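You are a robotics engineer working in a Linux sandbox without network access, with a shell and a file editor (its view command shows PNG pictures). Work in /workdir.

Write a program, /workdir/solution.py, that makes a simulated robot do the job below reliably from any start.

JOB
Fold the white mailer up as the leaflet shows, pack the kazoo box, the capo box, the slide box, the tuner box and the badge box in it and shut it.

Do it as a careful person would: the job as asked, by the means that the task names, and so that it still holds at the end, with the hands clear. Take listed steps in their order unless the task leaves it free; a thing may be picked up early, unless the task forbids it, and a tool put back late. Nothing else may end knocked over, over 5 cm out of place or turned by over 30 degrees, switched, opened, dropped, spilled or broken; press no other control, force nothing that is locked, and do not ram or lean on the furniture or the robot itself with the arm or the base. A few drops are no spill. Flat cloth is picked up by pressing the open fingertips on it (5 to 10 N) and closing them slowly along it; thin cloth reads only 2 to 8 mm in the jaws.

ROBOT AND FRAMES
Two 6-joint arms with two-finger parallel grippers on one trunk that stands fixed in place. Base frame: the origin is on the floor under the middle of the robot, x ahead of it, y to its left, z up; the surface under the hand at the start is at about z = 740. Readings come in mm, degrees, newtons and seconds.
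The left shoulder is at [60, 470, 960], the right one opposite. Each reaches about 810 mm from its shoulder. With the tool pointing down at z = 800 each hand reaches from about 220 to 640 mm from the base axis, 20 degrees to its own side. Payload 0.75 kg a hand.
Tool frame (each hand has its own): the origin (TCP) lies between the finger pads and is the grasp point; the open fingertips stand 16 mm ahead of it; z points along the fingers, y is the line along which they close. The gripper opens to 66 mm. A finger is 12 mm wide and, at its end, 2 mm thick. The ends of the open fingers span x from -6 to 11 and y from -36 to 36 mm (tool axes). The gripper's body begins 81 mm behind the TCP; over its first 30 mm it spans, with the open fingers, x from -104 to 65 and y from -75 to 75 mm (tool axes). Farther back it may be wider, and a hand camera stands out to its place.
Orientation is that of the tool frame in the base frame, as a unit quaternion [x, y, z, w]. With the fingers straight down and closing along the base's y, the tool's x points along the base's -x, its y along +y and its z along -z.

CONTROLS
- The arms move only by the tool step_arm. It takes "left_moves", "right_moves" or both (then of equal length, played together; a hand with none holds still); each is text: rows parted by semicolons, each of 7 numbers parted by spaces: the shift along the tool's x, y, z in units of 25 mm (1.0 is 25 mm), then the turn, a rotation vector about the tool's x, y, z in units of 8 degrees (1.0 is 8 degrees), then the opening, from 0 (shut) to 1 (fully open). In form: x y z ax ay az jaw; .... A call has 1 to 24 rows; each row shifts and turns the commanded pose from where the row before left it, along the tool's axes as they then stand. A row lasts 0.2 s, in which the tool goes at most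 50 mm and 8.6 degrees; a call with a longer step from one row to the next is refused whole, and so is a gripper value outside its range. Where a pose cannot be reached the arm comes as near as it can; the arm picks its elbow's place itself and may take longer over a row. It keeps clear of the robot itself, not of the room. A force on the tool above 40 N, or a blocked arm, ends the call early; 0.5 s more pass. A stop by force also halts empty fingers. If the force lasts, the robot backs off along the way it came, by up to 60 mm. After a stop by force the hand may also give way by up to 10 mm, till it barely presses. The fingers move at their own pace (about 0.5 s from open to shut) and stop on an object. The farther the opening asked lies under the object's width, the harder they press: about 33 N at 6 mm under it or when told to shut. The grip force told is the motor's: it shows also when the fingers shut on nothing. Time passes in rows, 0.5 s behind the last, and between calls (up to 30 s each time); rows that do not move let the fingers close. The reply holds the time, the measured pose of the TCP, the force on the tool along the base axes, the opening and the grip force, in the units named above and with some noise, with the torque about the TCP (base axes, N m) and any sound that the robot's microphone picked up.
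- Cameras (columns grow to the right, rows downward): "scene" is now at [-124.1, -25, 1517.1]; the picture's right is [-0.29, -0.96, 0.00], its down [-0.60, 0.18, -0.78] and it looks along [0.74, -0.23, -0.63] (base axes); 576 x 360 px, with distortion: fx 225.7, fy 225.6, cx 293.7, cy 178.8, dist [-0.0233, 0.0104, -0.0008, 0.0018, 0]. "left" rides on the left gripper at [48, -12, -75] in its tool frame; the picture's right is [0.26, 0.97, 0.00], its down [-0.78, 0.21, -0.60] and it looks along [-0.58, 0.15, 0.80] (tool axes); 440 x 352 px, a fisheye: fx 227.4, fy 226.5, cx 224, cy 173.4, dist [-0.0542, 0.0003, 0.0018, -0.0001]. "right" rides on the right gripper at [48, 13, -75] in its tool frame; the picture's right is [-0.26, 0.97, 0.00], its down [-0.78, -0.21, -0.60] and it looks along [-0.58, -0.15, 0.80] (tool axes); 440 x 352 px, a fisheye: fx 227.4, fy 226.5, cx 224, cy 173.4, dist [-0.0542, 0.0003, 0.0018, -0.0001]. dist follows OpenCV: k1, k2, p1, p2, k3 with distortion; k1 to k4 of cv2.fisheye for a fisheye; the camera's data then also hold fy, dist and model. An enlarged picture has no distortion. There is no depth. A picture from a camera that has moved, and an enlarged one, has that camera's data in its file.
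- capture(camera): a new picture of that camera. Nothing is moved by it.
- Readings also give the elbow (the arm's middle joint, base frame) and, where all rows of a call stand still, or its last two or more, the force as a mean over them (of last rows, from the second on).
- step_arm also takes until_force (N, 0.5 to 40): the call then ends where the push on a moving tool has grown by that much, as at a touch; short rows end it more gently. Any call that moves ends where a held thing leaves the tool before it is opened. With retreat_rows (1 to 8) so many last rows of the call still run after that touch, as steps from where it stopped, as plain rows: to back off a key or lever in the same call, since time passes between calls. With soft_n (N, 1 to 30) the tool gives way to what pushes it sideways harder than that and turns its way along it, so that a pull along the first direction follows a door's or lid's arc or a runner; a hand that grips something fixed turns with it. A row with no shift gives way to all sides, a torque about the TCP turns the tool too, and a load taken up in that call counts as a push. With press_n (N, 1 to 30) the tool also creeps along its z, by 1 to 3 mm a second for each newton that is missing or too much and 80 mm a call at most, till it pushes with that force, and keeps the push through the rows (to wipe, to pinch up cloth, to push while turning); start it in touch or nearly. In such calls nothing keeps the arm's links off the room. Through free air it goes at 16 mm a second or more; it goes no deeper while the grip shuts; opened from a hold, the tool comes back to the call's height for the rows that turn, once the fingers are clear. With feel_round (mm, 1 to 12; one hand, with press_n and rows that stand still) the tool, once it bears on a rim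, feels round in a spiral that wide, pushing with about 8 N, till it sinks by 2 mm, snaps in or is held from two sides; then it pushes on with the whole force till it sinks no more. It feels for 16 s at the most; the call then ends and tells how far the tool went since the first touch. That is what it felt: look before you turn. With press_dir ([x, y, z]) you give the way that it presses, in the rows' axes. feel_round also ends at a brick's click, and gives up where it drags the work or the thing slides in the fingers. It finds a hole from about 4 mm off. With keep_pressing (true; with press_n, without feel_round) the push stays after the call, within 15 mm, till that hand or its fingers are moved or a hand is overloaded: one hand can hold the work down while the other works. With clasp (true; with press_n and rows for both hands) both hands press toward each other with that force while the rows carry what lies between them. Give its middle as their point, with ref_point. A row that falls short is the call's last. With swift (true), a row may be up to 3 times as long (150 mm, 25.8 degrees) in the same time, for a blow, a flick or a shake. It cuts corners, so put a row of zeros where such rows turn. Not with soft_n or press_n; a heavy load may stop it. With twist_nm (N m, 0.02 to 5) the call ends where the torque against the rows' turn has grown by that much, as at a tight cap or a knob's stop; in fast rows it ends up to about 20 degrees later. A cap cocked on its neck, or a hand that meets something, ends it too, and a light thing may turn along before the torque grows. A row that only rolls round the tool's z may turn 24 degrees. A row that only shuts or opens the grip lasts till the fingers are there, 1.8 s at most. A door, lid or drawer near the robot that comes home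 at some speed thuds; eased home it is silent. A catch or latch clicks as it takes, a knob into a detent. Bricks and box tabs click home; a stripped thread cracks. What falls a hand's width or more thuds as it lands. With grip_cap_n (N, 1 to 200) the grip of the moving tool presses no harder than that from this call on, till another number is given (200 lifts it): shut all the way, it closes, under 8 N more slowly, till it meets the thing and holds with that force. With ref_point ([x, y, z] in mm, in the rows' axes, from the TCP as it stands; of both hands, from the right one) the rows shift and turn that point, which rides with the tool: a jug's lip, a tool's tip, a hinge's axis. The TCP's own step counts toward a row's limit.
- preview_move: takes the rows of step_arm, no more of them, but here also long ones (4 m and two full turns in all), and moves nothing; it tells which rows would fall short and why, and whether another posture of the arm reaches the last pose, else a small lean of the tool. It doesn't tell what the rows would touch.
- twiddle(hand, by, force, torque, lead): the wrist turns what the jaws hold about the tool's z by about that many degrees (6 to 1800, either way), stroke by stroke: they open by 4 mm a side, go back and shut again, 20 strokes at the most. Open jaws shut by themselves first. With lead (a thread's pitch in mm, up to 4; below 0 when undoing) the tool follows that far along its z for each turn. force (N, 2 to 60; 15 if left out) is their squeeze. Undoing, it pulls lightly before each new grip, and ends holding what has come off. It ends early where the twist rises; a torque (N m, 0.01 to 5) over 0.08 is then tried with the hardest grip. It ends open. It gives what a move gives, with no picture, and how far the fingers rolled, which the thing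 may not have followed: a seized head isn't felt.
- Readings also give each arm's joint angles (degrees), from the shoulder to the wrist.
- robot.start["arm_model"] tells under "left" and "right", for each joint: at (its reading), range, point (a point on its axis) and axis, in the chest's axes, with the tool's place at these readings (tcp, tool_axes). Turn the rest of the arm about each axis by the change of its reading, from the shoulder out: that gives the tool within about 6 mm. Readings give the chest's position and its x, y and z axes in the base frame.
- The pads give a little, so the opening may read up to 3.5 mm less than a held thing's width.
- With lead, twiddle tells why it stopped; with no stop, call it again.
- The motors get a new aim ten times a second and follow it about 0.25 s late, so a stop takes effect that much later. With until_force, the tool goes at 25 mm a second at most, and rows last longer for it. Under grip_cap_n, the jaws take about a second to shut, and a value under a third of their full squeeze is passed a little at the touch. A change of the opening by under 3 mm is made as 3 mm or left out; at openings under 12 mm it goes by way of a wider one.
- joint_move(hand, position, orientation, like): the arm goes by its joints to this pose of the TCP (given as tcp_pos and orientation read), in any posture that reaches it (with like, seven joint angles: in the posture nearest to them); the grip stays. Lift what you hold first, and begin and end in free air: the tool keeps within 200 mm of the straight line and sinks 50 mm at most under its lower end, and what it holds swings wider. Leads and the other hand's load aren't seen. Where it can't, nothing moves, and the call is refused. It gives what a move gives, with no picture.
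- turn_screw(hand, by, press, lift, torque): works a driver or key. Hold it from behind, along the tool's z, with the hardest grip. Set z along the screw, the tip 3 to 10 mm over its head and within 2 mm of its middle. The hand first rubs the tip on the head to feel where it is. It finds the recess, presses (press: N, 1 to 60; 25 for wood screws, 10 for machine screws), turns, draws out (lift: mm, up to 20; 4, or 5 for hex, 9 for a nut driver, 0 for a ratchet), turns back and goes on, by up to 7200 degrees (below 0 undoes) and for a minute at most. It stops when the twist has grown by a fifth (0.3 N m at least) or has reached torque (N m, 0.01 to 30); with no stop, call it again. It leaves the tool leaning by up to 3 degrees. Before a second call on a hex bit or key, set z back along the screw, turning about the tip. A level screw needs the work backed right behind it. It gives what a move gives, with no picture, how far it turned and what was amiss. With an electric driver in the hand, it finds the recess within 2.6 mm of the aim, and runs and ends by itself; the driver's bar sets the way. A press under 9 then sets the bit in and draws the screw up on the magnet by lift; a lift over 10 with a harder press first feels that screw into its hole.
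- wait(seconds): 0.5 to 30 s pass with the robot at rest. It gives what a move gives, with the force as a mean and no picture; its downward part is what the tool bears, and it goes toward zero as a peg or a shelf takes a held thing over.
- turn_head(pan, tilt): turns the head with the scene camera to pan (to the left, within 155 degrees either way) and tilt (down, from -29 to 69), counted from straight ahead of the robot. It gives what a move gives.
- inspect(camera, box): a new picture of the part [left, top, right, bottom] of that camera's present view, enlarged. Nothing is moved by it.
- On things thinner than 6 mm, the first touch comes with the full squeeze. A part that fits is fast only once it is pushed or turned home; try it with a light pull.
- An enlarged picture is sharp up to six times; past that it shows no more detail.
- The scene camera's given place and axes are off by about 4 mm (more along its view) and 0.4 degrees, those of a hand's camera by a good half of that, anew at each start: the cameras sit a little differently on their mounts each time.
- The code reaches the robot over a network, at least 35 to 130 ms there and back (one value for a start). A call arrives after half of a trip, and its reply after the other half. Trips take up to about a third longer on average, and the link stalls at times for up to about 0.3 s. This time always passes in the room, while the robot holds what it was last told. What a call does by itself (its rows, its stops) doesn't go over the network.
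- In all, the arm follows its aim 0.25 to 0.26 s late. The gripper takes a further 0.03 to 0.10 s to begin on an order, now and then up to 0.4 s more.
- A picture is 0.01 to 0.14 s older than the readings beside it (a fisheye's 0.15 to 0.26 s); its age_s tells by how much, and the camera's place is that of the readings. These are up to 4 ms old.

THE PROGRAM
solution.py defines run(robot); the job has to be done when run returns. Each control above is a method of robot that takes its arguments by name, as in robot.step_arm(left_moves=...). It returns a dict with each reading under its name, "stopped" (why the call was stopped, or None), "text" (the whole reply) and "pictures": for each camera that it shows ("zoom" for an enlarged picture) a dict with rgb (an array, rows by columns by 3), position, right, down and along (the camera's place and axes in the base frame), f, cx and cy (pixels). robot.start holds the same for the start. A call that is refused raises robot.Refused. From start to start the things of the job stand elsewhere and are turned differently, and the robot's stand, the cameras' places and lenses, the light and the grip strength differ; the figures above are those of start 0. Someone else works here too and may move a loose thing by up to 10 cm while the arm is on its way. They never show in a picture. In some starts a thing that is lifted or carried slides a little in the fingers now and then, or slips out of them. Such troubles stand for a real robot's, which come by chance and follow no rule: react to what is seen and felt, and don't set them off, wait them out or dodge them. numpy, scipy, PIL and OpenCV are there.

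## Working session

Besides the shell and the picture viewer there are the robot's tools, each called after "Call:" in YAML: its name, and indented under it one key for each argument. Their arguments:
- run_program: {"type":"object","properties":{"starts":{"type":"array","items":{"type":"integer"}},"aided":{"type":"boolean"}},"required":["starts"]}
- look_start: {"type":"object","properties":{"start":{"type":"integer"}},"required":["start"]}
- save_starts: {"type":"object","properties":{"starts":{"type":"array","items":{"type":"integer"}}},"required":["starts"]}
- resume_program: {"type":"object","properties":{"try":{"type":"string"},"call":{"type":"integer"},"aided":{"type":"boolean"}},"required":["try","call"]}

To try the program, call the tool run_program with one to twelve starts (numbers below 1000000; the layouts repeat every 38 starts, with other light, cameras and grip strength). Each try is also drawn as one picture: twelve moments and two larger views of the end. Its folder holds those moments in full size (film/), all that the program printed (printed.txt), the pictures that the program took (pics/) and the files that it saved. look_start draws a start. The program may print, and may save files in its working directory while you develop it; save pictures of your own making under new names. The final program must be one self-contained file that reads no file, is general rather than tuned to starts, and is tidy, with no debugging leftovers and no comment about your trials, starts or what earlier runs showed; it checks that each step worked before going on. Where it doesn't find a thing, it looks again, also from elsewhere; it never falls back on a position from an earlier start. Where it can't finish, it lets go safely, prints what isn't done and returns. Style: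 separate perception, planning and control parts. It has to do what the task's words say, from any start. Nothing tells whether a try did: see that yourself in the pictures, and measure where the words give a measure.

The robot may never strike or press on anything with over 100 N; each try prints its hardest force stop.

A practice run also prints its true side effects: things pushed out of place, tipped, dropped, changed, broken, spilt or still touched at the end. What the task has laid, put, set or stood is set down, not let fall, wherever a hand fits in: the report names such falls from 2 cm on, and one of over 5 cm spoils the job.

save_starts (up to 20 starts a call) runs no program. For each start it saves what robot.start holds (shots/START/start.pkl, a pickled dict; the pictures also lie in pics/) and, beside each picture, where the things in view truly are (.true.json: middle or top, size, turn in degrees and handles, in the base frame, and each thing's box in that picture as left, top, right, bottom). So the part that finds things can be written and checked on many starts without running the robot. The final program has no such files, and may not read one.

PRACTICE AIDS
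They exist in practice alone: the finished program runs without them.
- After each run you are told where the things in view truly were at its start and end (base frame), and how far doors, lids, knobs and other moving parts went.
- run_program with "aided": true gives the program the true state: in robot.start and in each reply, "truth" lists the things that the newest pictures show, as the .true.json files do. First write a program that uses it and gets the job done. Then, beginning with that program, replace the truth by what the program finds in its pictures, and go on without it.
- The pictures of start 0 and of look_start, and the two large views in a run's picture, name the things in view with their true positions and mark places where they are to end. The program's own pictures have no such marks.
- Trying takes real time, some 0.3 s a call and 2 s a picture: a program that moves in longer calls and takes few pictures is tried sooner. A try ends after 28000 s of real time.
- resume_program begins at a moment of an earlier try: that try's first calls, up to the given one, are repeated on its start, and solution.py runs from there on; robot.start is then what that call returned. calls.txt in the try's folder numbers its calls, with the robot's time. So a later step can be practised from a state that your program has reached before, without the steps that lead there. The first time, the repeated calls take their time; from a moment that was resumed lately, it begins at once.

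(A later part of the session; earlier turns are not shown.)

Call:
run_program:
  starts: [0,6,21,2,18,24]
  aided: true

```text
start 0: the program ran to its end; ended at 2433 s after 1455 calls; force stops 12, the hardest at 40 N; side effects: none; picture: runs/098_start0/film.png
truly, at the start (base frame, mm): white mailer middle [492.0, -301.0, 741.0], turned -165.0 degrees; kazoo box middle [610.0, 35.0, 760.0], turned -129.0 degrees; white mailer inside top [492.0, -303.0, 743.0], turned -165.0 degrees; capo box middle [556.0, 84.0, 759.0], turned -136.0 degrees; slide box middle [501.0, 133.0, 761.0], turned -127.0 degrees; tuner box middle [473.0, 217.0, 760.0], turned -135.0 degrees; badge box middle [414.0, 151.0, 758.0], turned -128.0 degrees; white mailer right front ear middle [333.0, -222.0, 741.0], turned to -0.0 degrees (shut 90.0, open 0.0); white mailer inner wall middle [446.0, -130.0, 741.0], turned to -0.0 degrees (shut 90.0, open 0.0); white mailer wall top middle [453.0, -158.0, 741.0], turned to -0.0 degrees (shut 90.0, open 0.0); white mailer front wall middle [461.0, -187.0, 741.0], turned to -0.0 degrees (shut 90.0, open 0.0); order board middle [522.0, 114.0, 744.0], turned -132.0 degrees; white mailer right side middle [363.0, -335.0, 741.0], turned to 0.0 degrees (shut 90.0, open 0.0); white mailer left front ear middle [590.0, -153.0, 741.0], turned to -0.0 degrees (shut 90.0, open 0.0); white mailer right back ear middle [393.0, -449.0, 741.0], turned to 0.0 degrees (shut 90.0, open 0.0); white mailer left side middle [620.0, -267.0, 741.0], turned to 0.0 degrees (shut 90.0, open 0.0)
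truly, at the end (base frame, mm): white mailer middle [445.0, -219.0, 741.0], turned 176.0 degrees; kazoo box middle [610.0, 35.0, 760.0], turned -129.0 degrees; white mailer inside top [445.0, -221.0, 743.0], turned 176.0 degrees; capo box middle [556.0, 84.0, 759.0], turned -136.0 degrees; slide box middle [501.0, 133.0, 761.0], turned -127.0 degrees; tuner box middle [473.0, 217.0, 760.0], turned -135.0 degrees; badge box middle [414.0, 151.0, 758.0], turned -128.0 degrees; white mailer right lid wing middle [307.0, -446.0, 742.0], turned to 0.1 degrees (shut 90.0, open 0.0); white mailer lid flap middle [423.0, -558.0, 742.0], turned to 0.0 degrees (shut 90.0, open 0.0); white mailer lid middle [430.0, -450.0, 741.0], turned to 0.0 degrees (shut 90.0, open 0.0); white mailer right back ear middle [355.0, -316.0, 770.0], turned to 61.8 degrees (shut 90.0, open 0.0); white mailer back wall middle [437.0, -337.0, 741.0], turned to -0.0 degrees (shut 90.0, open 0.0)
truly, parts that move: white mailer right front ear turns from 90 (shut) to 0 (open) degrees: -0 at the start, -26.6 to 154.5 on the way, 89.5 at the end; white mailer inner wall turns from 90 (shut) to 0 (open) degrees: -0 at the start, -0.2 to 102.4 on the way, 30.4 at the end; white mailer wall top turns from 90 (shut) to 0 (open) degrees: -0 at the start, -0.1 to 18.7 on the way, 7.4 at the end; white mailer front wall turns from 90 (shut) to 0 (open) degrees: -0 at the start, -0.2 to 92.2 on the way, 50.9 at the end; white mailer right side turns from 90 (shut) to 0 (open) degrees: 0 at the start, 0 to 148.6 on the way, 85 at the end; white mailer left front ear turns from 90 (shut) to 0 (open) degrees: -0 at the start, -19 to 119.8 on the way, 74.3 at the end; white mailer right back ear turns from 90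 (shut) to 0 (open) degrees: 0 at the start, -26.8 to 141.1 on the way, 61.8 at the end; white mailer left side turns from 90 (shut) to 0 (open) degrees: 0 at the start, 0 to 145 on the way, 67.6 at the end
t hand): the force on the tool passed its limit at 40 N (the readings are from after the 
Setback: stopped in row 5 (left hand): the force on the tool passed its limit at 40 N (the readings.
STOP call 687 stopped in row 6 (left hand): the force on the tool passed its limit at 40 N (the readings are from after the 
Setback: stopped in row 6 (left hand): the force on the tool passed its limit at 40 N (the readings.
STOP call 737 stopped in row 6 (left hand): the force on the tool passed its limit at 40 N (the readings are from after the 
Setback: stopped in row 6 (left hand): the force on the tool passed its limit at 40 N (the readings.
Setback: the front wall stands at 52 degrees only.
Setback: the mailer is not to be seen.
STOP call 905 stopped in row 6 (left hand): the force on the tool passed its limit at 40 N (the readings are from after the 
Setback: stopped in row 6 (left hand): the force on the tool passed its limit at 40 N (the readings.
STOP call 968 stopped in row 6 (left hand): the force on the tool passed its limit at 40 N (the readings are from after the 
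Setback: stopped in row 6 (left hand): the force on the tool passed its limit at 40 N (the readings.
Setback: the near back ear stands at 55 degrees only.
Setback: the near back ear stands at 54 degrees only.
STOP call 1060 stopped in row 6 (left hand): the force on the tool passed its limit at 40 N (the readings are from after the 
Setback: stopped in row 6 (left hand): the force on the tool passed its limit at 40 N (the readings.
STOP call 1097 stopped in row 6 (left hand): the force on the tool passed its limit at 40 N (the readings are from after the 
Setback: stopped in row 6 (left hand): the force on the tool passed its limit at 40 N (the readings.
STOP call 1145 stopped in row 6 (left hand): the force on the tool passed its limit at 40 N (the readings are from after the 
Setback: stopped in row 6 (left hand): the force on the tool passed its limit at 40 N (the readings.
STOP call 1193 stopped in row 6 (left hand): the force on the tool passed its limit at 40 N (the readings are from after the 
Setback: stopped in row 6 (left hand): the force on the tool passed its limit at 40 N (the readings.
Setback: the front wall stands at 55 degrees only.
Setback: the mailer is not to be seen.
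Setback: the mailer is not to be seen.
Setback: the mailer is not to be seen.
Stopping: one attempt after the other has failed. Not done: front wall, latch, far wing, near wing, flap, back wall, packing, lid.

start 6: the program ran to its end; ended at 2149 s after 1300 calls; force stops 4, the hardest at 51 N; side effects: none; picture: runs/098_start6/film.png
truly, at the start (base frame, mm): white mailer middle [302.0, -416.0, 741.0], turned 156.0 degrees; kazoo box middle [217.0, 66.0, 760.0], turned 102.0 degrees; white mailer inside top [301.0, -418.0, 743.0], turned 156.0 degrees; capo box middle [289.0, 77.0, 759.0], turned 95.0 degrees; slide box middle [361.0, 88.0, 761.0], turned 104.0 degrees; tuner box middle [444.0, 56.0, 760.0], turned 96.0 degrees; badge box middle [430.0, 143.0, 758.0], turned 103.0 degrees; white mailer front wall middle [350.0, -308.0, 741.0], turned to -0.0 degrees (shut 90.0, open 0.0); order board middle [333.0, 84.0, 744.0], turned 99.0 degrees; white mailer wall top middle [362.0, -281.0, 741.0], turned to -0.0 degrees (shut 90.0, open 0.0); white mailer inner wall middle [374.0, -254.0, 741.0], turned to 0.0 degrees (shut 90.0, open 0.0); white mailer left front ear middle [471.0, -363.0, 741.0], turned to -0.0 degrees (shut 90.0, open 0.0); white mailer right front ear middle [228.0, -255.0, 741.0], turned to -0.0 degrees (shut 90.0, open 0.0); white mailer left side middle [423.0, -471.0, 741.0], turned to 0.0 degrees (shut 90.0, open 0.0); white mailer right side middle [180.0, -362.0, 741.0], turned to 0.0 degrees (shut 90.0, open 0.0); mailer leaflet middle [619.0, -315.0, 873.0], turned -74.0 degrees
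truly, at the end (base frame, mm): white mailer middle [371.0, -231.0, 741.0], turned 176.0 degrees; white mailer inside top [370.0, -233.0, 743.0], turned 176.0 degrees; badge box middle [382.0, -193.0, 752.0], turned -94.0 degrees; white mailer back wall middle [364.0, -323.0, 768.0], turned to 87.9 degrees (shut 90.0, open 0.0); white mailer lid middle [370.0, -238.0, 791.0], turned to 94.3 degrees (shut 90.0, open 0.0); white mailer right lid wing middle [269.0, -227.0, 770.0], turned to 90.8 degrees (shut 90.0, open 0.0); white mailer right side middle [264.0, -223.0, 768.0], turned to 89.6 degrees (shut 90.0, open 0.0)
truly, parts that move: white mailer front wall turns from 90 (shut) to 0 (open) degrees: -0 at the start, -0.3 to 91 on the way, 89.5 at the end; white mailer wall top turns from 90 (shut) to 0 (open) degrees: -0 at the start, -0 to 97.8 on the way, 81.6 at the end; white mailer inner wall turns from 90 (shut) to 0 (open) degrees: 0 at the start, -1.4 to 109.3 on the way, 97.6 at the end; white mailer left front ear turns from 90 (shut) to 0 (open) degrees: -0 at the start, -24.5 to 120.8 on the way, 89.6 at the end; white mailer right front ear turns from 90 (shut) to 0 (open) degrees: -0 at the start, -23.6 to 126.6 on the way, 89.6 at the end; white mailer left side turns from 90 (shut) to 0 (open) degrees: 0 at the start, 0 to 147.4 on the way, 91.4 at the end; white mailer right side turns from 90 (shut) to 0 (open) degrees: 0 at the start, 0 to 144.7 on the way, 89.6 at the end; white mailer back wall turns from 90 (shut) to 0 (open) degrees: -0 at the start, -0.8 to 90.6 on the way, 87.9 at the end
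Setback: the near wall stands at 2 degrees only.
STOP call 291 stopped in row 2 (right hand): the force on the tool passed its limit at 41 N (the readings are from after the
Setback: stopped in row 2 (right hand): the force on the tool passed its limit at 41 N (the reading.
STOP call 445 stopped in row 10 (right hand): the force on the tool passed its limit at 51 N (the readings are from after th
Setback: the lid stands at 80 degrees only.
STOP call 1277 stopped in row 1 (right hand): the force on the tool passed its limit at 45 N (the readings are from after the
Setback: stopped in row 1 (right hand): the force on the tool passed its limit at 45 N (the reading.
STOP call 1294 stopped in row 1 (right hand): the force on the tool passed its limit at 47 N (the readings are from after the
Setback: stopped in row 1 (right hand): the force on the tool passed its limit at 47 N (the reading.
The mailer is folded, packed and shut.

start 21: the program ran to its end; ended at 1808 s after 1062 calls; force stops 1, the hardest at 40 N; side effects: none; picture: runs/098_start21/film.png
truly, at the start (base frame, mm): white mailer middle [374.0, -350.0, 741.0], turned 154.0 degrees; kazoo box middle [401.0, 201.0, 760.0], turned 9.0 degrees; white mailer inside top [373.0, -352.0, 743.0], turned 154.0 degrees; capo box middle [408.0, 129.0, 759.0], turned 2.0 degrees; slide box middle [415.0, 56.0, 761.0], turned 11.0 degrees; tuner box middle [379.0, -25.0, 760.0], turned 3.0 degrees; badge box middle [467.0, -16.0, 758.0], turned 10.0 degrees; order board middle [412.0, 84.0, 744.0], turned 6.0 degrees; white mailer right front ear middle [305.0, -186.0, 741.0], turned to -0.0 degrees (shut 90.0, open 0.0); white mailer front wall middle [425.0, -244.0, 741.0], turned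 to -0.0 degrees (shut 90.0, open 0.0); white mailer wall top middle [438.0, -217.0, 741.0], turned to -0.0 degrees (shut 90.0, open 0.0); white mailer inner wall middle [451.0, -190.0, 741.0], turned to -0.0 degrees (shut 90.0, open 0.0); white mailer right side middle [254.0, -292.0, 741.0], turned to 0.0 degrees (shut 90.0, open 0.0); orange cloth middle [607.0, 144.0, 757.0], its own corners [[582.0, 241.0, 741.0], [616.0, 168.0, 741.0], [694.0, 56.0, 741.0], [521.0, 135.0, 741.0]], 29% lying open; white mailer left front ear middle [545.0, -302.0, 741.0], turned to -0.0 degrees (shut 90.0, open 0.0); mailer leaflet middle [670.0, -249.0, 873.0], turned -88.0 degrees
truly, at the end (base frame, mm): white mailer middle [447.0, -185.0, 741.0], turned -175.0 degrees; kazoo box middle [508.0, -182.0, 754.0], turned 94.0 degrees; white mailer inside top [447.0, -187.0, 743.0], turned -175.0 degrees; capo box middle [453.0, -216.0, 753.0], turned -85.0 degrees; slide box middle [387.0, -232.0, 755.0], turned -86.0 degrees; tuner box middle [381.0, -157.0, 754.0], turned -176.0 degrees; badge box middle [443.0, -147.0, 752.0], turned 95.0 degrees; white mailer back wall middle [455.0, -278.0, 768.0], turned to 87.6 degrees (shut 90.0, open 0.0); white mailer right lid wing middle [346.0, -198.0, 774.0], turned to 90.7 degrees (shut 90.0, open 0.0)
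truly, parts that move: white mailer right front ear turns from 90 (shut) to 0 (open) degrees: -0 at the start, -26.7 to 138.5 on the way, 89.6 at the end; white mailer front wall turns from 90 (shut) to 0 (open) degrees: -0 at the start, -0.2 to 90.6 on the way, 89.5 at the end; white mailer wall top turns from 90 (shut) to 0 (open) degrees: -0 at the start, -0.1 to 97.2 on the way, 82.2 at the end; white mailer inner wall turns from 90 (shut) to 0 (open) degrees: -0 at the start, -1.4 to 109.2 on the way, 96.9 at the end; white mailer right side turns from 90 (shut) to 0 (open) degrees: 0 at the start, 0 to 148.7 on the way, 89.5 at the end; white mailer left front ear turns from 90 (shut) to 0 (open) degrees: -0 at the start, -18.1 to 125.9 on the way, 89.6 at the end; white mailer left side turns from 90 (shut) to 0 (open) degrees: 0 at the start, 0 to 144.9 on the way, 89.4 at the end; white mailer right back ear turns from 90 (shut) to 0 (open) degrees: 0 at the start, -26.8 to 136.8 on the way, 89.5 at the end
Setback: the lid stands at 80 degrees only.
Setback: the lid stands at 81 degrees only.
STOP call 1055 stopped in row 4 (right hand): the force on the tool passed its limit at 40 N (the readings are from after the
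Setback: stopped in row 4 (right hand): the force on the tool passed its limit at 40 N (the reading.
The mailer is folded, packed and shut.

start 2: the program ran to its end; ended at 1533 s after 949 calls; force stops 7, the hardest at 40 N; side effects: none; picture: runs/098_start2/film.png
truly, at the start (base frame, mm): white mailer middle [529.0, -347.0, 741.0], turned 168.0 degrees; kazoo box middle [489.0, 241.0, 760.0], turned 29.0 degrees; white mailer inside top [528.0, -349.0, 743.0], turned 168.0 degrees; capo box middle [521.0, 176.0, 759.0], turned 22.0 degrees; slide box middle [554.0, 110.0, 761.0], turned 31.0 degrees; tuner box middle [548.0, 22.0, 760.0], turned 23.0 degrees; badge box middle [627.0, 61.0, 758.0], turned 30.0 degrees; white mailer right front ear middle [423.0, -205.0, 741.0], turned to -0.0 degrees (shut 90.0, open 0.0); white mailer right side middle [398.0, -319.0, 741.0], turned to 0.0 degrees (shut 90.0, open 0.0); white mailer front wall middle [553.0, -232.0, 741.0], turned to -0.0 degrees (shut 90.0, open 0.0); white mailer wall top middle [560.0, -203.0, 741.0], turned to -0.0 degrees (shut 90.0, open 0.0); white mailer inner wall middle [566.0, -174.0, 741.0], turned to -0.0 degrees (shut 90.0, open 0.0); white mailer right back ear middle [374.0, -434.0, 741.0], turned to 0.0 degrees (shut 90.0, open 0.0); white mailer back wall middle [504.0, -463.0, 741.0], turned to -0.0 degrees (shut 90.0, open 0.0); order board middle [541.0, 135.0, 744.0], turned 26.0 degrees; white mailer left front ear middle [683.0, -260.0, 741.0], turned to -0.0 degrees (shut 90.0, open 0.0)
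truly, at the end (base frame, mm): white mailer middle [468.0, -210.0, 741.0], turned -177.0 degrees; kazoo box middle [489.0, 241.0, 760.0], turned 29.0 degrees; white mailer inside top [468.0, -212.0, 743.0], turned -177.0 degrees; capo box middle [521.0, 176.0, 759.0], turned 22.0 degrees; slide box middle [554.0, 110.0, 761.0], turned 31.0 degrees; tuner box middle [548.0, 22.0, 760.0], turned 23.0 degrees; badge box middle [627.0, 61.0, 758.0], turned 30.0 degrees; white mailer right lid wing middle [356.0, -450.0, 742.0], turned to 0.2 degrees (shut 90.0, open 0.0); white mailer lid flap middle [484.0, -549.0, 742.0], turned to 0.0 degrees (shut 90.0, open 0.0); white mailer right back ear middle [384.0, -325.0, 769.0], turned to 40.2 degrees (shut 90.0, open 0.0); white mailer lid middle [479.0, -441.0, 742.0], turned to -0.1 degrees (shut 90.0, open 0.0)
truly, parts that move: white mailer right front ear turns from 90 (shut) to 0 (open) degrees: -0 at the start, -32.1 to 134.6 on the way, 85.1 at the end; white mailer right side turns from 90 (shut) to 0 (open) degrees: 0 at the start, 0 to 150.4 on the way, 87.1 at the end; white mailer front wall turns from 90 (shut) to 0 (open) degrees: -0 at the start, -0.2 to 91.2 on the way, 52.1 at the end; white mailer wall top turns from 90 (shut) to 0 (open) degrees: -0 at the start, -0.1 to 97.1 on the way, 57.2 at the end; white mailer inner wall turns from 90 (shut) to 0 (open) degrees: -0 at the start, -1.3 to 104.6 on the way, 48.9 at the end; white mailer right back ear turns from 90 (shut) to 0 (open) degrees: 0 at the start, -32.3 to 140.1 on the way, 40.2 at the end; white mailer back wall turns from 90 (shut) to 0 (open) degrees: -0 at the start, -0.9 to 1.6 on the way, 0 at the end; white mailer left front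 ear turns from 90 (shut) to 0 (open) degrees: -0 at the start, -17.9 to 123.8 on the way, 92.4 at the end
STOP call 257 stopped in row 2 (right hand): the force on the tool passed its limit at 40 N (the readings are from after the
Setback: stopped in row 2 (right hand): the force on the tool passed its limit at 40 N (the reading.
STOP call 520 left hand out of reach, approached as far as the arm can: row 2 (row 2: the arm would meet the other arm; shor
Setback: out of reach.
STOP call 523 left hand out of reach, approached as far as the arm can: row 3 (row 3: the arm would meet the other arm; shor
STOP call 527 left hand out of reach, approached as far as the arm can: row 5 (row 5: the arm would meet the other arm; shor
Setback: the front wall stands at 57 degrees only.
STOP call 713 stopped in row 4 (left hand): the force on the tool passed its limit at 40 N (the readings are from after the 
Setback: stopped in row 4 (left hand): the force on the tool passed its limit at 40 N (the readings.
STOP call 746 stopped in row 4 (left hand): the force on the tool passed its limit at 40 N (the readings are from after the 
Setback: stopped in row 4 (left hand): the force on the tool passed its limit at 40 N (the readings.
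STOP call 795 stopped in row 6 (left hand): the force on the tool passed its limit at 40 N (the readings are from after the 
Setback: stopped in row 6 (left hand): the force on the tool passed its limit at 40 N (the readings.
STOP call 842 stopped in row 6 (left hand): the force on the tool passed its limit at 40 N (the readings are from after the 
Setback: stopped in row 6 (left hand): the force on the tool passed its limit at 40 N (the readings.
STOP call 892 stopped in row 6 (left hand): the force on the tool passed its limit at 40 N (the readings are from after the 
Setback: stopped in row 6 (left hand): the force on the tool passed its limit at 40 N (the readings.
STOP call 941 stopped in row 6 (left hand): the force on the tool passed its limit at 40 N (the readings are from after the 
Setback: stopped in row 6 (left hand): the force on the tool passed its limit at 40 N (the readings.
Stopping: one attempt after the other has failed. Not done: front wall, latch, far wing, near wing, flap, back wall, packing, lid.

start 18: the program ran to its end; ended at 1776 s after 1053 calls; force stops 1, the hardest at 40 N; side effects: none; picture: runs/098_start18/film.png
truly, at the start (base frame, mm): white mailer middle [484.0, -317.0, 741.0], turned -168.0 degrees; kazoo box middle [333.0, 42.0, 760.0], turned 99.0 degrees; white mailer inside top [484.0, -319.0, 743.0], turned -168.0 degrees; capo box middle [405.0, 50.0, 759.0], turned 92.0 degrees; slide box middle [478.0, 58.0, 761.0], turned 101.0 degrees; tuner box middle [559.0, 23.0, 760.0], turned 93.0 degrees; badge box middle [549.0, 110.0, 758.0], turned 100.0 degrees; white mailer back wall middle [508.0, -433.0, 741.0], turned to -0.0 degrees (shut 90.0, open 0.0); white mailer right side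 middle [353.0, -345.0, 741.0], turned to 0.0 degrees (shut 90.0, open 0.0); white mailer right back ear middle [378.0, -460.0, 741.0], turned to 0.0 degrees (shut 90.0, open 0.0); white mailer left side middle [614.0, -289.0, 741.0], turned to 0.0 degrees (shut 90.0, open 0.0); white mailer front wall middle [459.0, -201.0, 741.0], turned to -0.0 degrees (shut 90.0, open 0.0); order board middle [450.0, 55.0, 744.0], turned 96.0 degrees; white mailer left back ear middle [638.0, -404.0, 741.0], turned to 0.0 degrees (shut 90.0, open 0.0); white mailer lid middle [532.0, -543.0, 741.0], turned to 0.0 degrees (shut 90.0, open 0.0); white mailer right front ear middle [329.0, -230.0, 741.0], turned to -0.0 degrees (shut 90.0, open 0.0)
truly, at the end (base frame, mm): white mailer middle [438.0, -203.0, 741.0], turned -178.0 degrees; badge box middle [441.0, -167.0, 752.0], turned 2.0 degrees; white mailer back wall middle [442.0, -296.0, 768.0], turned to 87.6 degrees (shut 90.0, open 0.0); white mailer right lid wing middle [336.0, -211.0, 774.0], turned to 90.3 degrees (shut 90.0, open 0.0); white mailer right side middle [331.0, -208.0, 768.0], turned to 89.5 degrees (shut 90.0, open 0.0); white mailer lid middle [438.0, -210.0, 795.0], turned to 92.3 degrees (shut 90.0, open 0.0)
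truly, parts that move: white mailer back wall turns from 90 (shut) to 0 (open) degrees: -0 at the start, -0.9 to 90.5 on the way, 87.6 at the end; white mailer right side turns from 90 (shut) to 0 (open) degrees: 0 at the start, 0 to 146.1 on the way, 89.5 at the end; white mailer right back ear turns from 90 (shut) to 0 (open) degrees: 0 at the start, -20.8 to 127.1 on the way, 89.5 at the end; white mailer left side turns from 90 (shut) to 0 (open) degrees: 0 at the start, 0 to 150.2 on the way, 89.5 at the end; white mailer front wall turns from 90 (shut) to 0 (open) degrees: -0 at the start, -0.2 to 90.5 on the way, 89.6 at the end; white mailer left back ear turns from 90 (shut) to 0 (open) degrees: 0 at the start, -36.5 to 139.3 on the way, 90 at the end; white mailer lid turns from 90 (shut) to 0 (open) degrees: 0 at the start, -1.1 to 92.8 on the way, 92.3 at the end; white mailer right front ear turns from 90 (shut) to 0 (open) degrees: -0 at the start, -20.7 to 131.1 on the way, 89.6 at the end
STOP call 417 stopped in row 12 (left hand): the force on the tool passed its limit at 40 N (the readings are from after the
Setback: stopped in row 12 (left hand): the force on the tool passed its limit at 40 N (the reading.
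Setback: the lid stands at 81 degrees only.
The mailer is folded, packed and shut.

start 24: the program ran to its end; ended at 1859 s after 1128 calls; force stops 1, the hardest at 40 N; side effects: none; picture: runs/098_start24/film.png
truly, at the start (base frame, mm): white mailer middle [394.0, -132.0, 741.0], turned -165.0 degrees; kazoo box middle [549.0, 202.0, 760.0], turned -100.0 degrees; white mailer inside top [395.0, -134.0, 743.0], turned -165.0 degrees; capo box middle [478.0, 219.0, 759.0], turned -107.0 degrees; slide box middle [407.0, 236.0, 761.0], turned -98.0 degrees; tuner box middle [342.0, 297.0, 760.0], turned -106.0 degrees; badge box middle [322.0, 211.0, 758.0], turned -99.0 degrees; white mailer front wall middle [364.0, -18.0, 741.0], turned to -0.0 degrees (shut 90.0, open 0.0); order board middle [434.0, 230.0, 744.0], turned -103.0 degrees; white mailer wall top middle [357.0, 11.0, 741.0], turned to -0.0 degrees (shut 90.0, open 0.0); white mailer inner wall middle [349.0, 39.0, 741.0], turned to -0.0 degrees (shut 90.0, open 0.0); white mailer right front ear middle [236.0, -52.0, 741.0], turned to -0.0 degrees (shut 90.0, open 0.0); white mailer right side middle [265.0, -166.0, 741.0], turned to 0.0 degrees (shut 90.0, open 0.0); white mailer left front ear middle [493.0, 15.0, 741.0], turned to -0.0 degrees (shut 90.0, open 0.0); white mailer left side middle [523.0, -99.0, 741.0], turned to 0.0 degrees (shut 90.0, open 0.0); white mailer back wall middle [424.0, -247.0, 741.0], turned to -0.0 degrees (shut 90.0, open 0.0)
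truly, at the end (base frame, mm): white mailer middle [451.0, -174.0, 741.0], turned -178.0 degrees; badge box middle [451.0, -140.0, 752.0], turned 92.0 degrees; white mailer back wall middle [455.0, -267.0, 768.0], turned to 87.5 degrees (shut 90.0, open 0.0)
truly, parts that move: white mailer front wall turns from 90 (shut) to 0 (open) degrees: -0 at the start, -0.2 to 90.6 on the way, 89.5 at the end; white mailer wall top turns from 90 (shut) to 0 (open) degrees: -0 at the start, -0.1 to 97.3 on the way, 80.8 at the end; white mailer inner wall turns from 90 (shut) to 0 (open) degrees: -0 at the start, -0.2 to 110 on the way, 98.3 at the end; white mailer right front ear turns from 90 (shut) to 0 (open) degrees: -0 at the start, -24.4 to 131.4 on the way, 89.6 at the end; white mailer right side turns from 90 (shut) to 0 (open) degrees: 0 at the start, 0 to 147.7 on the way, 89.4 at the end; white mailer left front ear turns from 90 (shut) to 0 (open) degrees: -0 at the start, -23.9 to 129 on the way, 89.6 at the end; white mailer left side turns from 90 (shut) to 0 (open) degrees: 0 at the start, 0 to 146.9 on the way, 89.4 at the end; white mailer back wall turns from 90 (shut) to 0 (open) degrees: -0 at the start, -1.1 to 90.5 on the way, 87.5 at the end
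STOP call 192 stopped in row 13 (right hand): the force on the tool passed its limit at 40 N (the readings are from after th
Setback: the fingers did not get down beside the capo box.
The mailer is folded, packed and shut.
```

```bash
cd /workdir; wc -l src/*.py; ls runs | tail -12; ls runs/098_start0 | head; cat tools/build.py
```

```text
   147 src/a_geometry.py
   146 src/b_arms.py
   165 src/c_mailer.py
   318 src/d1_pictures.py
   290 src/d2_tracking.py
   115 src/d3_boxes.py
   125 src/e1_room.py
   443 src/e2_strokes.py
   208 src/e3_stations.py
   146 src/e4_packing.py
   188 src/f_control.py
   181 src/g1_job.py
   353 src/g2_folding.py
   159 src/g3_packing.py
    89 src/g4_run.py
   165 src/z_dev.py
    80 src/zz_exp.py
  3318 total
095_start0
096_start6
097_start0
097_start11
097_start21
097_start6
098_start0
098_start18
098_start2
098_start21
098_start24
098_start6
calls.txt
ck.pkl
film
film.png
fixed.pkl
hands.pkl
looks.pkl
notes.txt
pics
printed.txt
"""python3 tools/build.py [dev header lines...]: joins src/*.py into solution.py"""
import sys,glob,os
def source(dev=False):
    fs=[f for f in sorted(glob.glob('/workdir/src/*.py')) if dev or not os.path.basename(f).startswith('z')]
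    return '\n\n\n'.join(open(f).read().strip('\n') for f in fs)+'\n'
if __name__=='__main__':
    dev=len(sys.argv)>1
    open('/workdir/solution.py','w').write(source(dev)+''.join('\n'+a for a in sys.argv[1:])+('\n' if dev else ''))
```

```bash
cd /workdir; cat src/g2_folding.py
```

```text
# ======================================================================================================
# The job: folding and closing the mailer
# ======================================================================================================

class Folding(Workshop):
    """The steps that work on the card. Each ends with a look, and raises Setback if it achieved nothing."""

    def __init__(self, robot):
        super().__init__(robot)
        self.wanted = {name: CREASES[name].enough if name in CREASES else EAR_FOLDED for name in PANELS}
        self.finished, self.latch_presses = set(), 0

    def bound(self, stroke):
        return stroke.bind(self.kinematics(), self.room, self.mailer.pose)

    def confirm(self, name, at_least):
        if self.mailer.bend(name) < at_least:
            raise Setback(f'the {name} stands at {self.mailer.bend(name):.0f} degrees only')

    # ---- moving the whole mailer

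    def move_mailer(self, move):
        self.park(LEFT)
        (self.drag if isinstance(move.stroke, Drag) else self.carry)(move.stroke)
        self.expect(place=move.place, slack=25)
        self.look_well()

    def drag(self, stroke):
        rig, first, last = self.rig, stroke.stations[0], stroke.stations[-1]
        self.reach(RIGHT, stroke.at(first, 80), 0)
        rig.line(RIGHT, stroke.at(first, 10))
        rig.settle(RIGHT)
        rig.line(RIGHT, stroke.at(first, 1), step=4)
        rig.bear(RIGHT, 9)
        rig.grip(RIGHT, 0, rows=2)
        rig.line(RIGHT, *[stroke.at(moved, 1) for moved in stroke.stations], step=6)
        rig.bear(RIGHT, 0)
        rig.line(RIGHT, stroke.at(last, 80))

    def take_wall(self, stroke, opening):
        self.reach(RIGHT, shift(z=65) @ stroke.at(), opening)
        self.rig.line(RIGHT, shift(z=30) @ stroke.at())
        self.rig.settle(RIGHT)
        self.rig.line(RIGHT, stroke.at(), step=8)
        self.rig.grip(RIGHT, 0, FULL_SQUEEZE, rows=6)

    def carry(self, stroke):
        rig = self.rig
        self.take_wall(stroke, 44)
        rig.line(RIGHT, *[stroke.at(moved=moved) for moved in stroke.stations], angle=3)
        rig.settle(RIGHT)
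        rig.grip(RIGHT, 36)
        rig.line(RIGHT, shift(z=65) @ stroke.at(moved=stroke.stations[-1]))

    # ---- side walls, wings, tuck flap and the top of the front wall

    def fold(self, name):
        """One stroke of the straddling fingers, which leaves the panel some degrees higher."""
        rig, crease, angle = self.rig, CREASES[name], self.mailer.bend(name)
        self.park(LEFT)
        stroke = self.bound(Straddle(crease, angle))
        press = self.land(stroke, 28 if stroke.flat else 23 if stroke.lifting else 19)
        path = stroke.clear_path()
        if stroke.lifting:
            rig.bear(RIGHT, press, stroke.pad(FULL_OPENING - 5), (7 if stroke.flat else 5) * stroke.inward())
            rig.grip(RIGHT, 45, crease.squeeze, rows=3 if crease.squeeze > 8 else 7)
        with contextlib.suppress(Setback):
            rig.follow(RIGHT, [stroke.at(*step) for step in path], path[:, 1] - (12 if stroke.lifting else 1),
                       grip_cap_n=crease.squeeze if stroke.lifting else 30)
        rig.bear(RIGHT, 0.5 * press, stroke.pad(FULL_OPENING))
        path = stroke.way_back(path, rig.goal(RIGHT), rig.opening(RIGHT))
        rig.follow(RIGHT, [stroke.at(*step) for step in path], path[:, 1])
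        rig.bear(RIGHT, 0)
        rig.line(RIGHT, stroke.at(5, z=6, back=2), stroke.at(5, z=100, back=4), opening=FULL_OPENING)
        self.expect({name: self.mailer.angles[name] + crease.gain(angle)})
        self.look_well()
        if name.startswith('far') and norm((rig.goal(RIGHT) - stroke.at())[:3, 3]) < 130:
            self.look_from_hand(name, angle)
        self.confirm(name, min(angle + 2, self.wanted[name]))

    def land(self, stroke, force):
        """Sets the fingers down astride the panel and pins the card with the inner one. Returns the push for that."""
        rig = self.rig
        lean, back = stroke.LANDING_LEAN if stroke.flat else 0, 0 if stroke.lifting else 10
        self.reach(RIGHT, stroke.at(lean, z=95, back=back), FULL_OPENING)
        rig.line(RIGHT, stroke.at(lean, z=stroke.edge(stroke.angle)[1] + (18 if stroke.flat else 12), back=back))
        rig.settle(RIGHT)
        if not stroke.lifting:
            rig.line(RIGHT, stroke.at(z=9, back=back), stroke.at(z=9), step=5)
        rig.line(RIGHT, shift(z=2.5) @ (stroke.on_outer_finger(lean) if stroke.flat else stroke.at()), step=4)
        rise, push = rig.touch_down(RIGHT, force, stroke.pad(FULL_OPENING))
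        if abs(rise) > 8:
            raise Setback('the fingers did not come down where the table should be')
        stroke.base = shift(z=2.5 + rise) @ stroke.base
        if stroke.flat:
            stroke.start_at(self.level(stroke))
        return push

    def level(self, stroke):
        """Rocks the hand on its outer finger till the inner one bears and the outer one begins to rise."""
        pads, heights = stroke.pad(FULL_OPENING) * [[1, 1, 1], [1, -1, 1]], []
        for lean in span(stroke.LANDING_LEAN, 3, 0.5):
            self.rig.follow(RIGHT, [stroke.on_outer_finger(lean)])
            inner, outer = apply(self.rig.pose(RIGHT), pads)[:, 2]
            if len(heights) > 1 and outer > np.median(heights[-3:]) + 0.25 and inner - outer < CARD + 1.5:
                break
            heights.append(outer)
        return lean

    # ---- ears

    def fold_ear(self, name):
        rig = self.rig
        self.park(LEFT)
        stroke = self.bound(EarRoll(*name.split()[:2], self.mailer.angles))
        rest = rest_angle(stroke.OVERBEND)
        self.reach(RIGHT, stroke.at(stroke.angle, -55), 30)
        rig.line(RIGHT, stroke.at(stroke.angle, -14))
        rig.settle(RIGHT)
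        rig.line(RIGHT, stroke.at(stroke.angle), step=8)
        rig.grip(RIGHT, 0, 15, rows=5)
        rig.follow(RIGHT, [stroke.at(a) for a in np.r_[span(stroke.angle, stroke.OVERBEND, 4), span(stroke.OVERBEND, rest, 6)]])
        rig.grip(RIGHT, 24)
        rig.line(RIGHT, stroke.at(rest, -55), step=10)
        self.expect({name: rest - 6})
        self.look_well()
        self.confirm(name, EAR_FOLDED)

    # ---- the double front wall

    def roll_front_wall(self):
        rig = self.rig
        task = task_for('front wall', self.mailer.angles)
        way = task.ways[task.way_merits(self.kinematics(), self.room, self.mailer.place[None]).argmax()]
        grip, roll, tuck = (self.bound(stroke) for stroke in way)
        self.travel(LEFT, roll.at(*roll.approach[0]), 0)
        self.take_wall(grip, 53)
        rig.bear(RIGHT, 8)
        rig.grip(RIGHT, 0, rows=2)
        rig.line(LEFT, *[roll.at(*step) for step in roll.approach[1:]])
        rig.settle(LEFT)
        steps = roll.fine_steps(roll.approach[-1:] + roll.lift)
        rig.follow_both({LEFT: [roll.at(*step) for step in steps], RIGHT: [grip.at(moved=roll.moved(step[2])) for step in steps]})
        slid = roll.moved(1)
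        self.expect({'front wall': 70}, place_of(grip.base @ slid), 10)
        self.look()
        if self.mailer.bend('front wall') < 30:
            self.wanted['wall top'] = min(self.wanted['wall top'] + 8, 30)
            self.finished.discard('wall top')
            raise Setback('the fingers did not get under the front wall')
        rig.follow(RIGHT, [grip.at(angle, moved=slid) for angle in np.linspace(grip.angle, 92, 8)])
        for (inward, down), steps in roll.turn_in:
            rig.bear(LEFT, down, sideways=inward * roll.inward())
            rig.line(LEFT, *[roll.at(*step) for step in steps], step=3)
        self.crease_wall_top()
        rig.bear(RIGHT, 0)
        rig.grip(RIGHT, 46)
        rig.line(RIGHT, grip.at(92, -70, slid))
        self.expect({**AGENDA['front wall'], 'wall top': 88, 'inner wall': 30}, slack=10)
        self.look()
        self.confirm('front wall', 75)
        tuck.rebase(self.mailer.pose)
        self.tuck_in(tuck, [roll.at(*step) for step in roll.LEAVE])

    def crease_wall_top(self):
        """Presses with the left hand till the top of the wall lies level, and keeps enough push to hold the wall up."""
        rig = self.rig
        for push in (12, 17, 22):
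            rig.bear(LEFT, push)
            rig.grip(LEFT, 0, rows=2)
            if apply(rig.pose(LEFT), TIP)[2] < TABLE + 56:
                break
        rig.bear(LEFT, max(0.7 * push, 12))
        rig.grip(LEFT, 0, rows=1)

    def tuck_in(self, stroke, way_out):
        """Takes the inner wall over from the left hand, which then leaves, and draws it against the front wall."""
        rig = self.rig
        self.travel(RIGHT, stroke.at(*stroke.HOVER[0]), stroke.HOVER[0][3])
        rig.line(RIGHT, stroke.at(*stroke.HOVER[1]), step=10)
        rig.settle(RIGHT)
        rig.bear(RIGHT, 5)
        rig.follow(RIGHT, *stroke.path(stroke.LAND), grip_cap_n=FULL_SQUEEZE)
        rig.bear(LEFT, 0)
        rig.line(LEFT, *way_out, step=10)
        rig.follow(RIGHT, *stroke.path(stroke.DRAW))
        rig.grip(RIGHT, 0, rows=4)
        rig.bear(RIGHT, 0)
        if not 4 < rig.opening(RIGHT) < 30:
            raise Setback('the inner wall has slipped away')
        for _ in range(4):
            if rig.clicks < TABS:
                self.enter_tabs(stroke)
        rig.line(RIGHT, stroke.astride(12, 14), opening=30)
        rig.line(RIGHT, stroke.astride(20, 14), opening=FULL_OPENING)
        rig.grip(RIGHT, FULL_OPENING, rows=2)
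        rig.line(RIGHT, stroke.astride(20, 100))
        self.park(LEFT)
        self.expect(AGENDA['latch' if rig.clicks >= TABS else 'front wall'], slack=10)
        self.look_well()
        self.confirm('front wall', 80)

    def enter_tabs(self, stroke):
        """Leans the hand on the lightly held double wall, which rubs the inner wall down and its tabs into their slots."""
        rig = self.rig
        rig.line(RIGHT, stroke.astride(12, 14), opening=30)
        rig.line(RIGHT, stroke.astride(10, 11), step=2)
        rig.settle(RIGHT)
        rig.grip(RIGHT, 0, FULL_SQUEEZE, rows=6)
        rig.follow(RIGHT, [stroke.wedged(lean) for lean in (0, 0, 0, *span(0, 20, 2))], grip_cap_n=8)

    def latch(self):
        rig, stroke = self.rig, self.bound(TopPress())
        self.park(LEFT)
        self.reach(RIGHT, stroke.at(120), 0)
        rig.line(RIGHT, stroke.at(68))
        rig.settle(RIGHT)
        rig.line(RIGHT, stroke.at(58), step=3)
        rig.touch_down(RIGHT, 30, TIP)
        rig.grip(RIGHT, 0, rows=2)
        rig.bear(RIGHT, 0)
        rig.line(RIGHT, stroke.at(120))
        self.latch_presses += 1
        self.expect(slack=4)
        self.look_well()
        self.confirm('front wall', 80)

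    # ---- back wall and lid

    def raise_back_wall(self):
        """With the tray held down, sets the back ears square and creases the back wall against them."""
        rig = self.rig
        clamp = self.bound(Clamp())
        self.park(RIGHT)
        self.reach(LEFT, clamp.at(-70, 30), 34)
        rig.line(LEFT, clamp.at(-12, 10))
        rig.settle(LEFT)
        rig.line(LEFT, clamp.at(20), step=6)
        rig.grip(LEFT, 0, FULL_SQUEEZE, rows=5)
        rig.bear(LEFT, 12)
        rig.grip(LEFT, 0, rows=2)
        self.expect(slack=5)
        self.look()
        for side in SIDES:
            if self.mailer.angles[f'{side} back ear'] < EAR_SQUARE:
                self.flatten_ear(side)
        self.lift_lid()
        rig.bear(LEFT, 0)
        rig.grip(LEFT, 22)
        rig.line(LEFT, clamp.at(-25, 35), clamp.at(-40, 120))
        self.park(LEFT, RIGHT)
        self.expect(slack=5)
        self.look_well()
        self.confirm('back wall', BACK_WALL_CREASED)

    def flatten_ear(self, side):
        rig = self.rig
        stroke = self.bound(EarFlatten(side, self.mailer.angles[f'{side} back ear']))
        self.travel(RIGHT, stroke.at(stroke.angle - 16, 70), 0)
        rig.line(RIGHT, stroke.at(stroke.angle - 16), step=10)
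        rig.settle(RIGHT)
        rig.follow(RIGHT, [stroke.at(a) for a in np.r_[span(stroke.angle - 10, stroke.OVERBEND, 8), span(stroke.OVERBEND, 85, 12)]]
                   + [stroke.at(85, up) for up in (10, 25, 45, 70)])
        self.expect({stroke.name: 90})

    def lift_lid(self):
        rig = self.rig
        stroke = self.bound(LidLift(self.mailer.angles))
        self.travel(RIGHT, stroke.at(stroke.start, -55), 34)
        rig.line(RIGHT, stroke.at(stroke.start, -12), step=10)
        rig.settle(RIGHT)
        rig.line(RIGHT, stroke.at(stroke.start), step=8)
        rig.grip(RIGHT, 0, 15, rows=5)
        for first, last in ((stroke.start, 45), (45, 80), (80, stroke.TOP)):
            rig.follow(RIGHT, [stroke.at(angle) for angle in span(first, last, 2.5)])
            rig.settle(RIGHT, 1)
        rig.follow(RIGHT, [stroke.at(angle) for angle in span(stroke.TOP, stroke.RELEASE, 3)])
        rig.grip(RIGHT, 27)
        rig.line(RIGHT, stroke.at(stroke.RELEASE, -50), step=10)
        self.expect({'back wall': 30, 'lid': 0, 'flap': stroke.flap - 4})

    def close_lid(self):
        """Takes up the closing at the stage that the lid is found in."""
        push, tuck, angles = self.bound(LidPush()), self.bound(FlapTuck()), self.mailer.angles
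        if angles['lid'] < LID_STUCK:
            self.swing_lid(push, tuck)
            self.tuck_flap(push, tuck)
        else:
            self.park(RIGHT)
            self.reach(LEFT, tuck.point(-150, 110), 0)
            if angles['flap'] < FLAP_TUCKED:
                return self.reopen_lid(tuck)
        self.press_lid(tuck)

    def swing_lid(self, push, tuck):
        """Brings the lid most of the way over, and ends with the tray between the two hands."""
        rig = self.rig
        approach, sweep = push.plan(self.mailer.angles['back wall'], self.mailer.angles['lid'])
        self.travel(LEFT, tuck.point(-150, 110), 0)
        self.reach(RIGHT, approach[0], 0)
        rig.line(LEFT, tuck.point(-108, 30), step=10)
        rig.settle(LEFT)
        rig.line(LEFT, tuck.point(-94, 30), step=4)
        rig.line(RIGHT, *approach[1:])
        rig.settle(RIGHT)
        self.expect({'back wall': 52, 'lid': 45}, slack=6)
        for part in sweep:
            rig.line(RIGHT, *part, step=8, angle=4)
            rig.settle(RIGHT, 1)
        openings = span(0, FULL_OPENING, 8)
        rig.follow(RIGHT, [push.at(*push.LOWER[-1], opening=opening) for opening in openings], openings)
        rig.line(RIGHT, *[shift(*back * push.base[:3, 1]) @ push.astride(60) for back in (5, -5)], step=4, angle=3)
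        push.felt_at(rig.pose(RIGHT))
        tuck.felt_at(rig.pose(LEFT))
        rig.line(RIGHT, push.astride(60))
        self.expect({'back wall': 90, 'lid': 60}, slack=6)
        self.look()
        self.confirm('lid', 51)

    def tuck_flap(self, push, tuck):
        rig, (lid, flap, distance) = self.rig, tuck.STEER[0]
        first = min(self.mailer.angles['flap'], 75) - 10
        rig.line(LEFT, tuck.point(-150, 50), tuck.at(lid, first, 70, 30), tuck.at(lid, first, distance, 12), step=10)
        rig.settle(LEFT)
        rig.line(LEFT, *[tuck.at(lid, angle, distance) for angle in span(first, flap, 15)], step=3)
        rig.settle(LEFT, 1)
        self.expect({'back wall': 52, 'lid': 45}, slack=8)
        for step in tuck.STEER[1:]:
            rig.lines({RIGHT: push.astride(step[0] + 4), LEFT: tuck.at(*step)}, 2.5)
        rig.line(LEFT, tuck.point(-115, 85), tuck.point(-105, 112), step=10)

    def press_lid(self, tuck):
        rig = self.rig
        rig.line(LEFT, tuck.point(-58, 108), step=10)
        rig.settle(LEFT, 1)
        rig.line(LEFT, tuck.point(-58, 52), step=3)
        rig.grip(LEFT, 0, rows=2)
        rig.line(LEFT, tuck.point(-70, 130))
        if rig.goal(RIGHT)[2, 3] < TABLE + 120:
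            rig.line(RIGHT, shift(z=70) @ rig.goal(RIGHT) @ shift(z=-12))
        self.park(LEFT, RIGHT)
        self.expect(AGENDA['lid'], slack=8)
        self.look_well()
        self.confirm('lid', LID_SHUT)

    def reopen_lid(self, tuck):
        """Lifts the lid by a tuck flap that has stayed outside."""
        rig = self.rig
        rig.line(LEFT, tuck.point(-175, 45), tuck.point(-135, 24), tuck.point(-100, 24), step=8)
        rig.line(LEFT, tuck.point(-98, 90), tuck.point(-70, 150), tuck.point(-50, 175), tuck.point(-150, 175), step=6)
        self.park(LEFT)
        self.expect({'back wall': 52, 'lid': 48}, slack=15)
        self.look_well()
```

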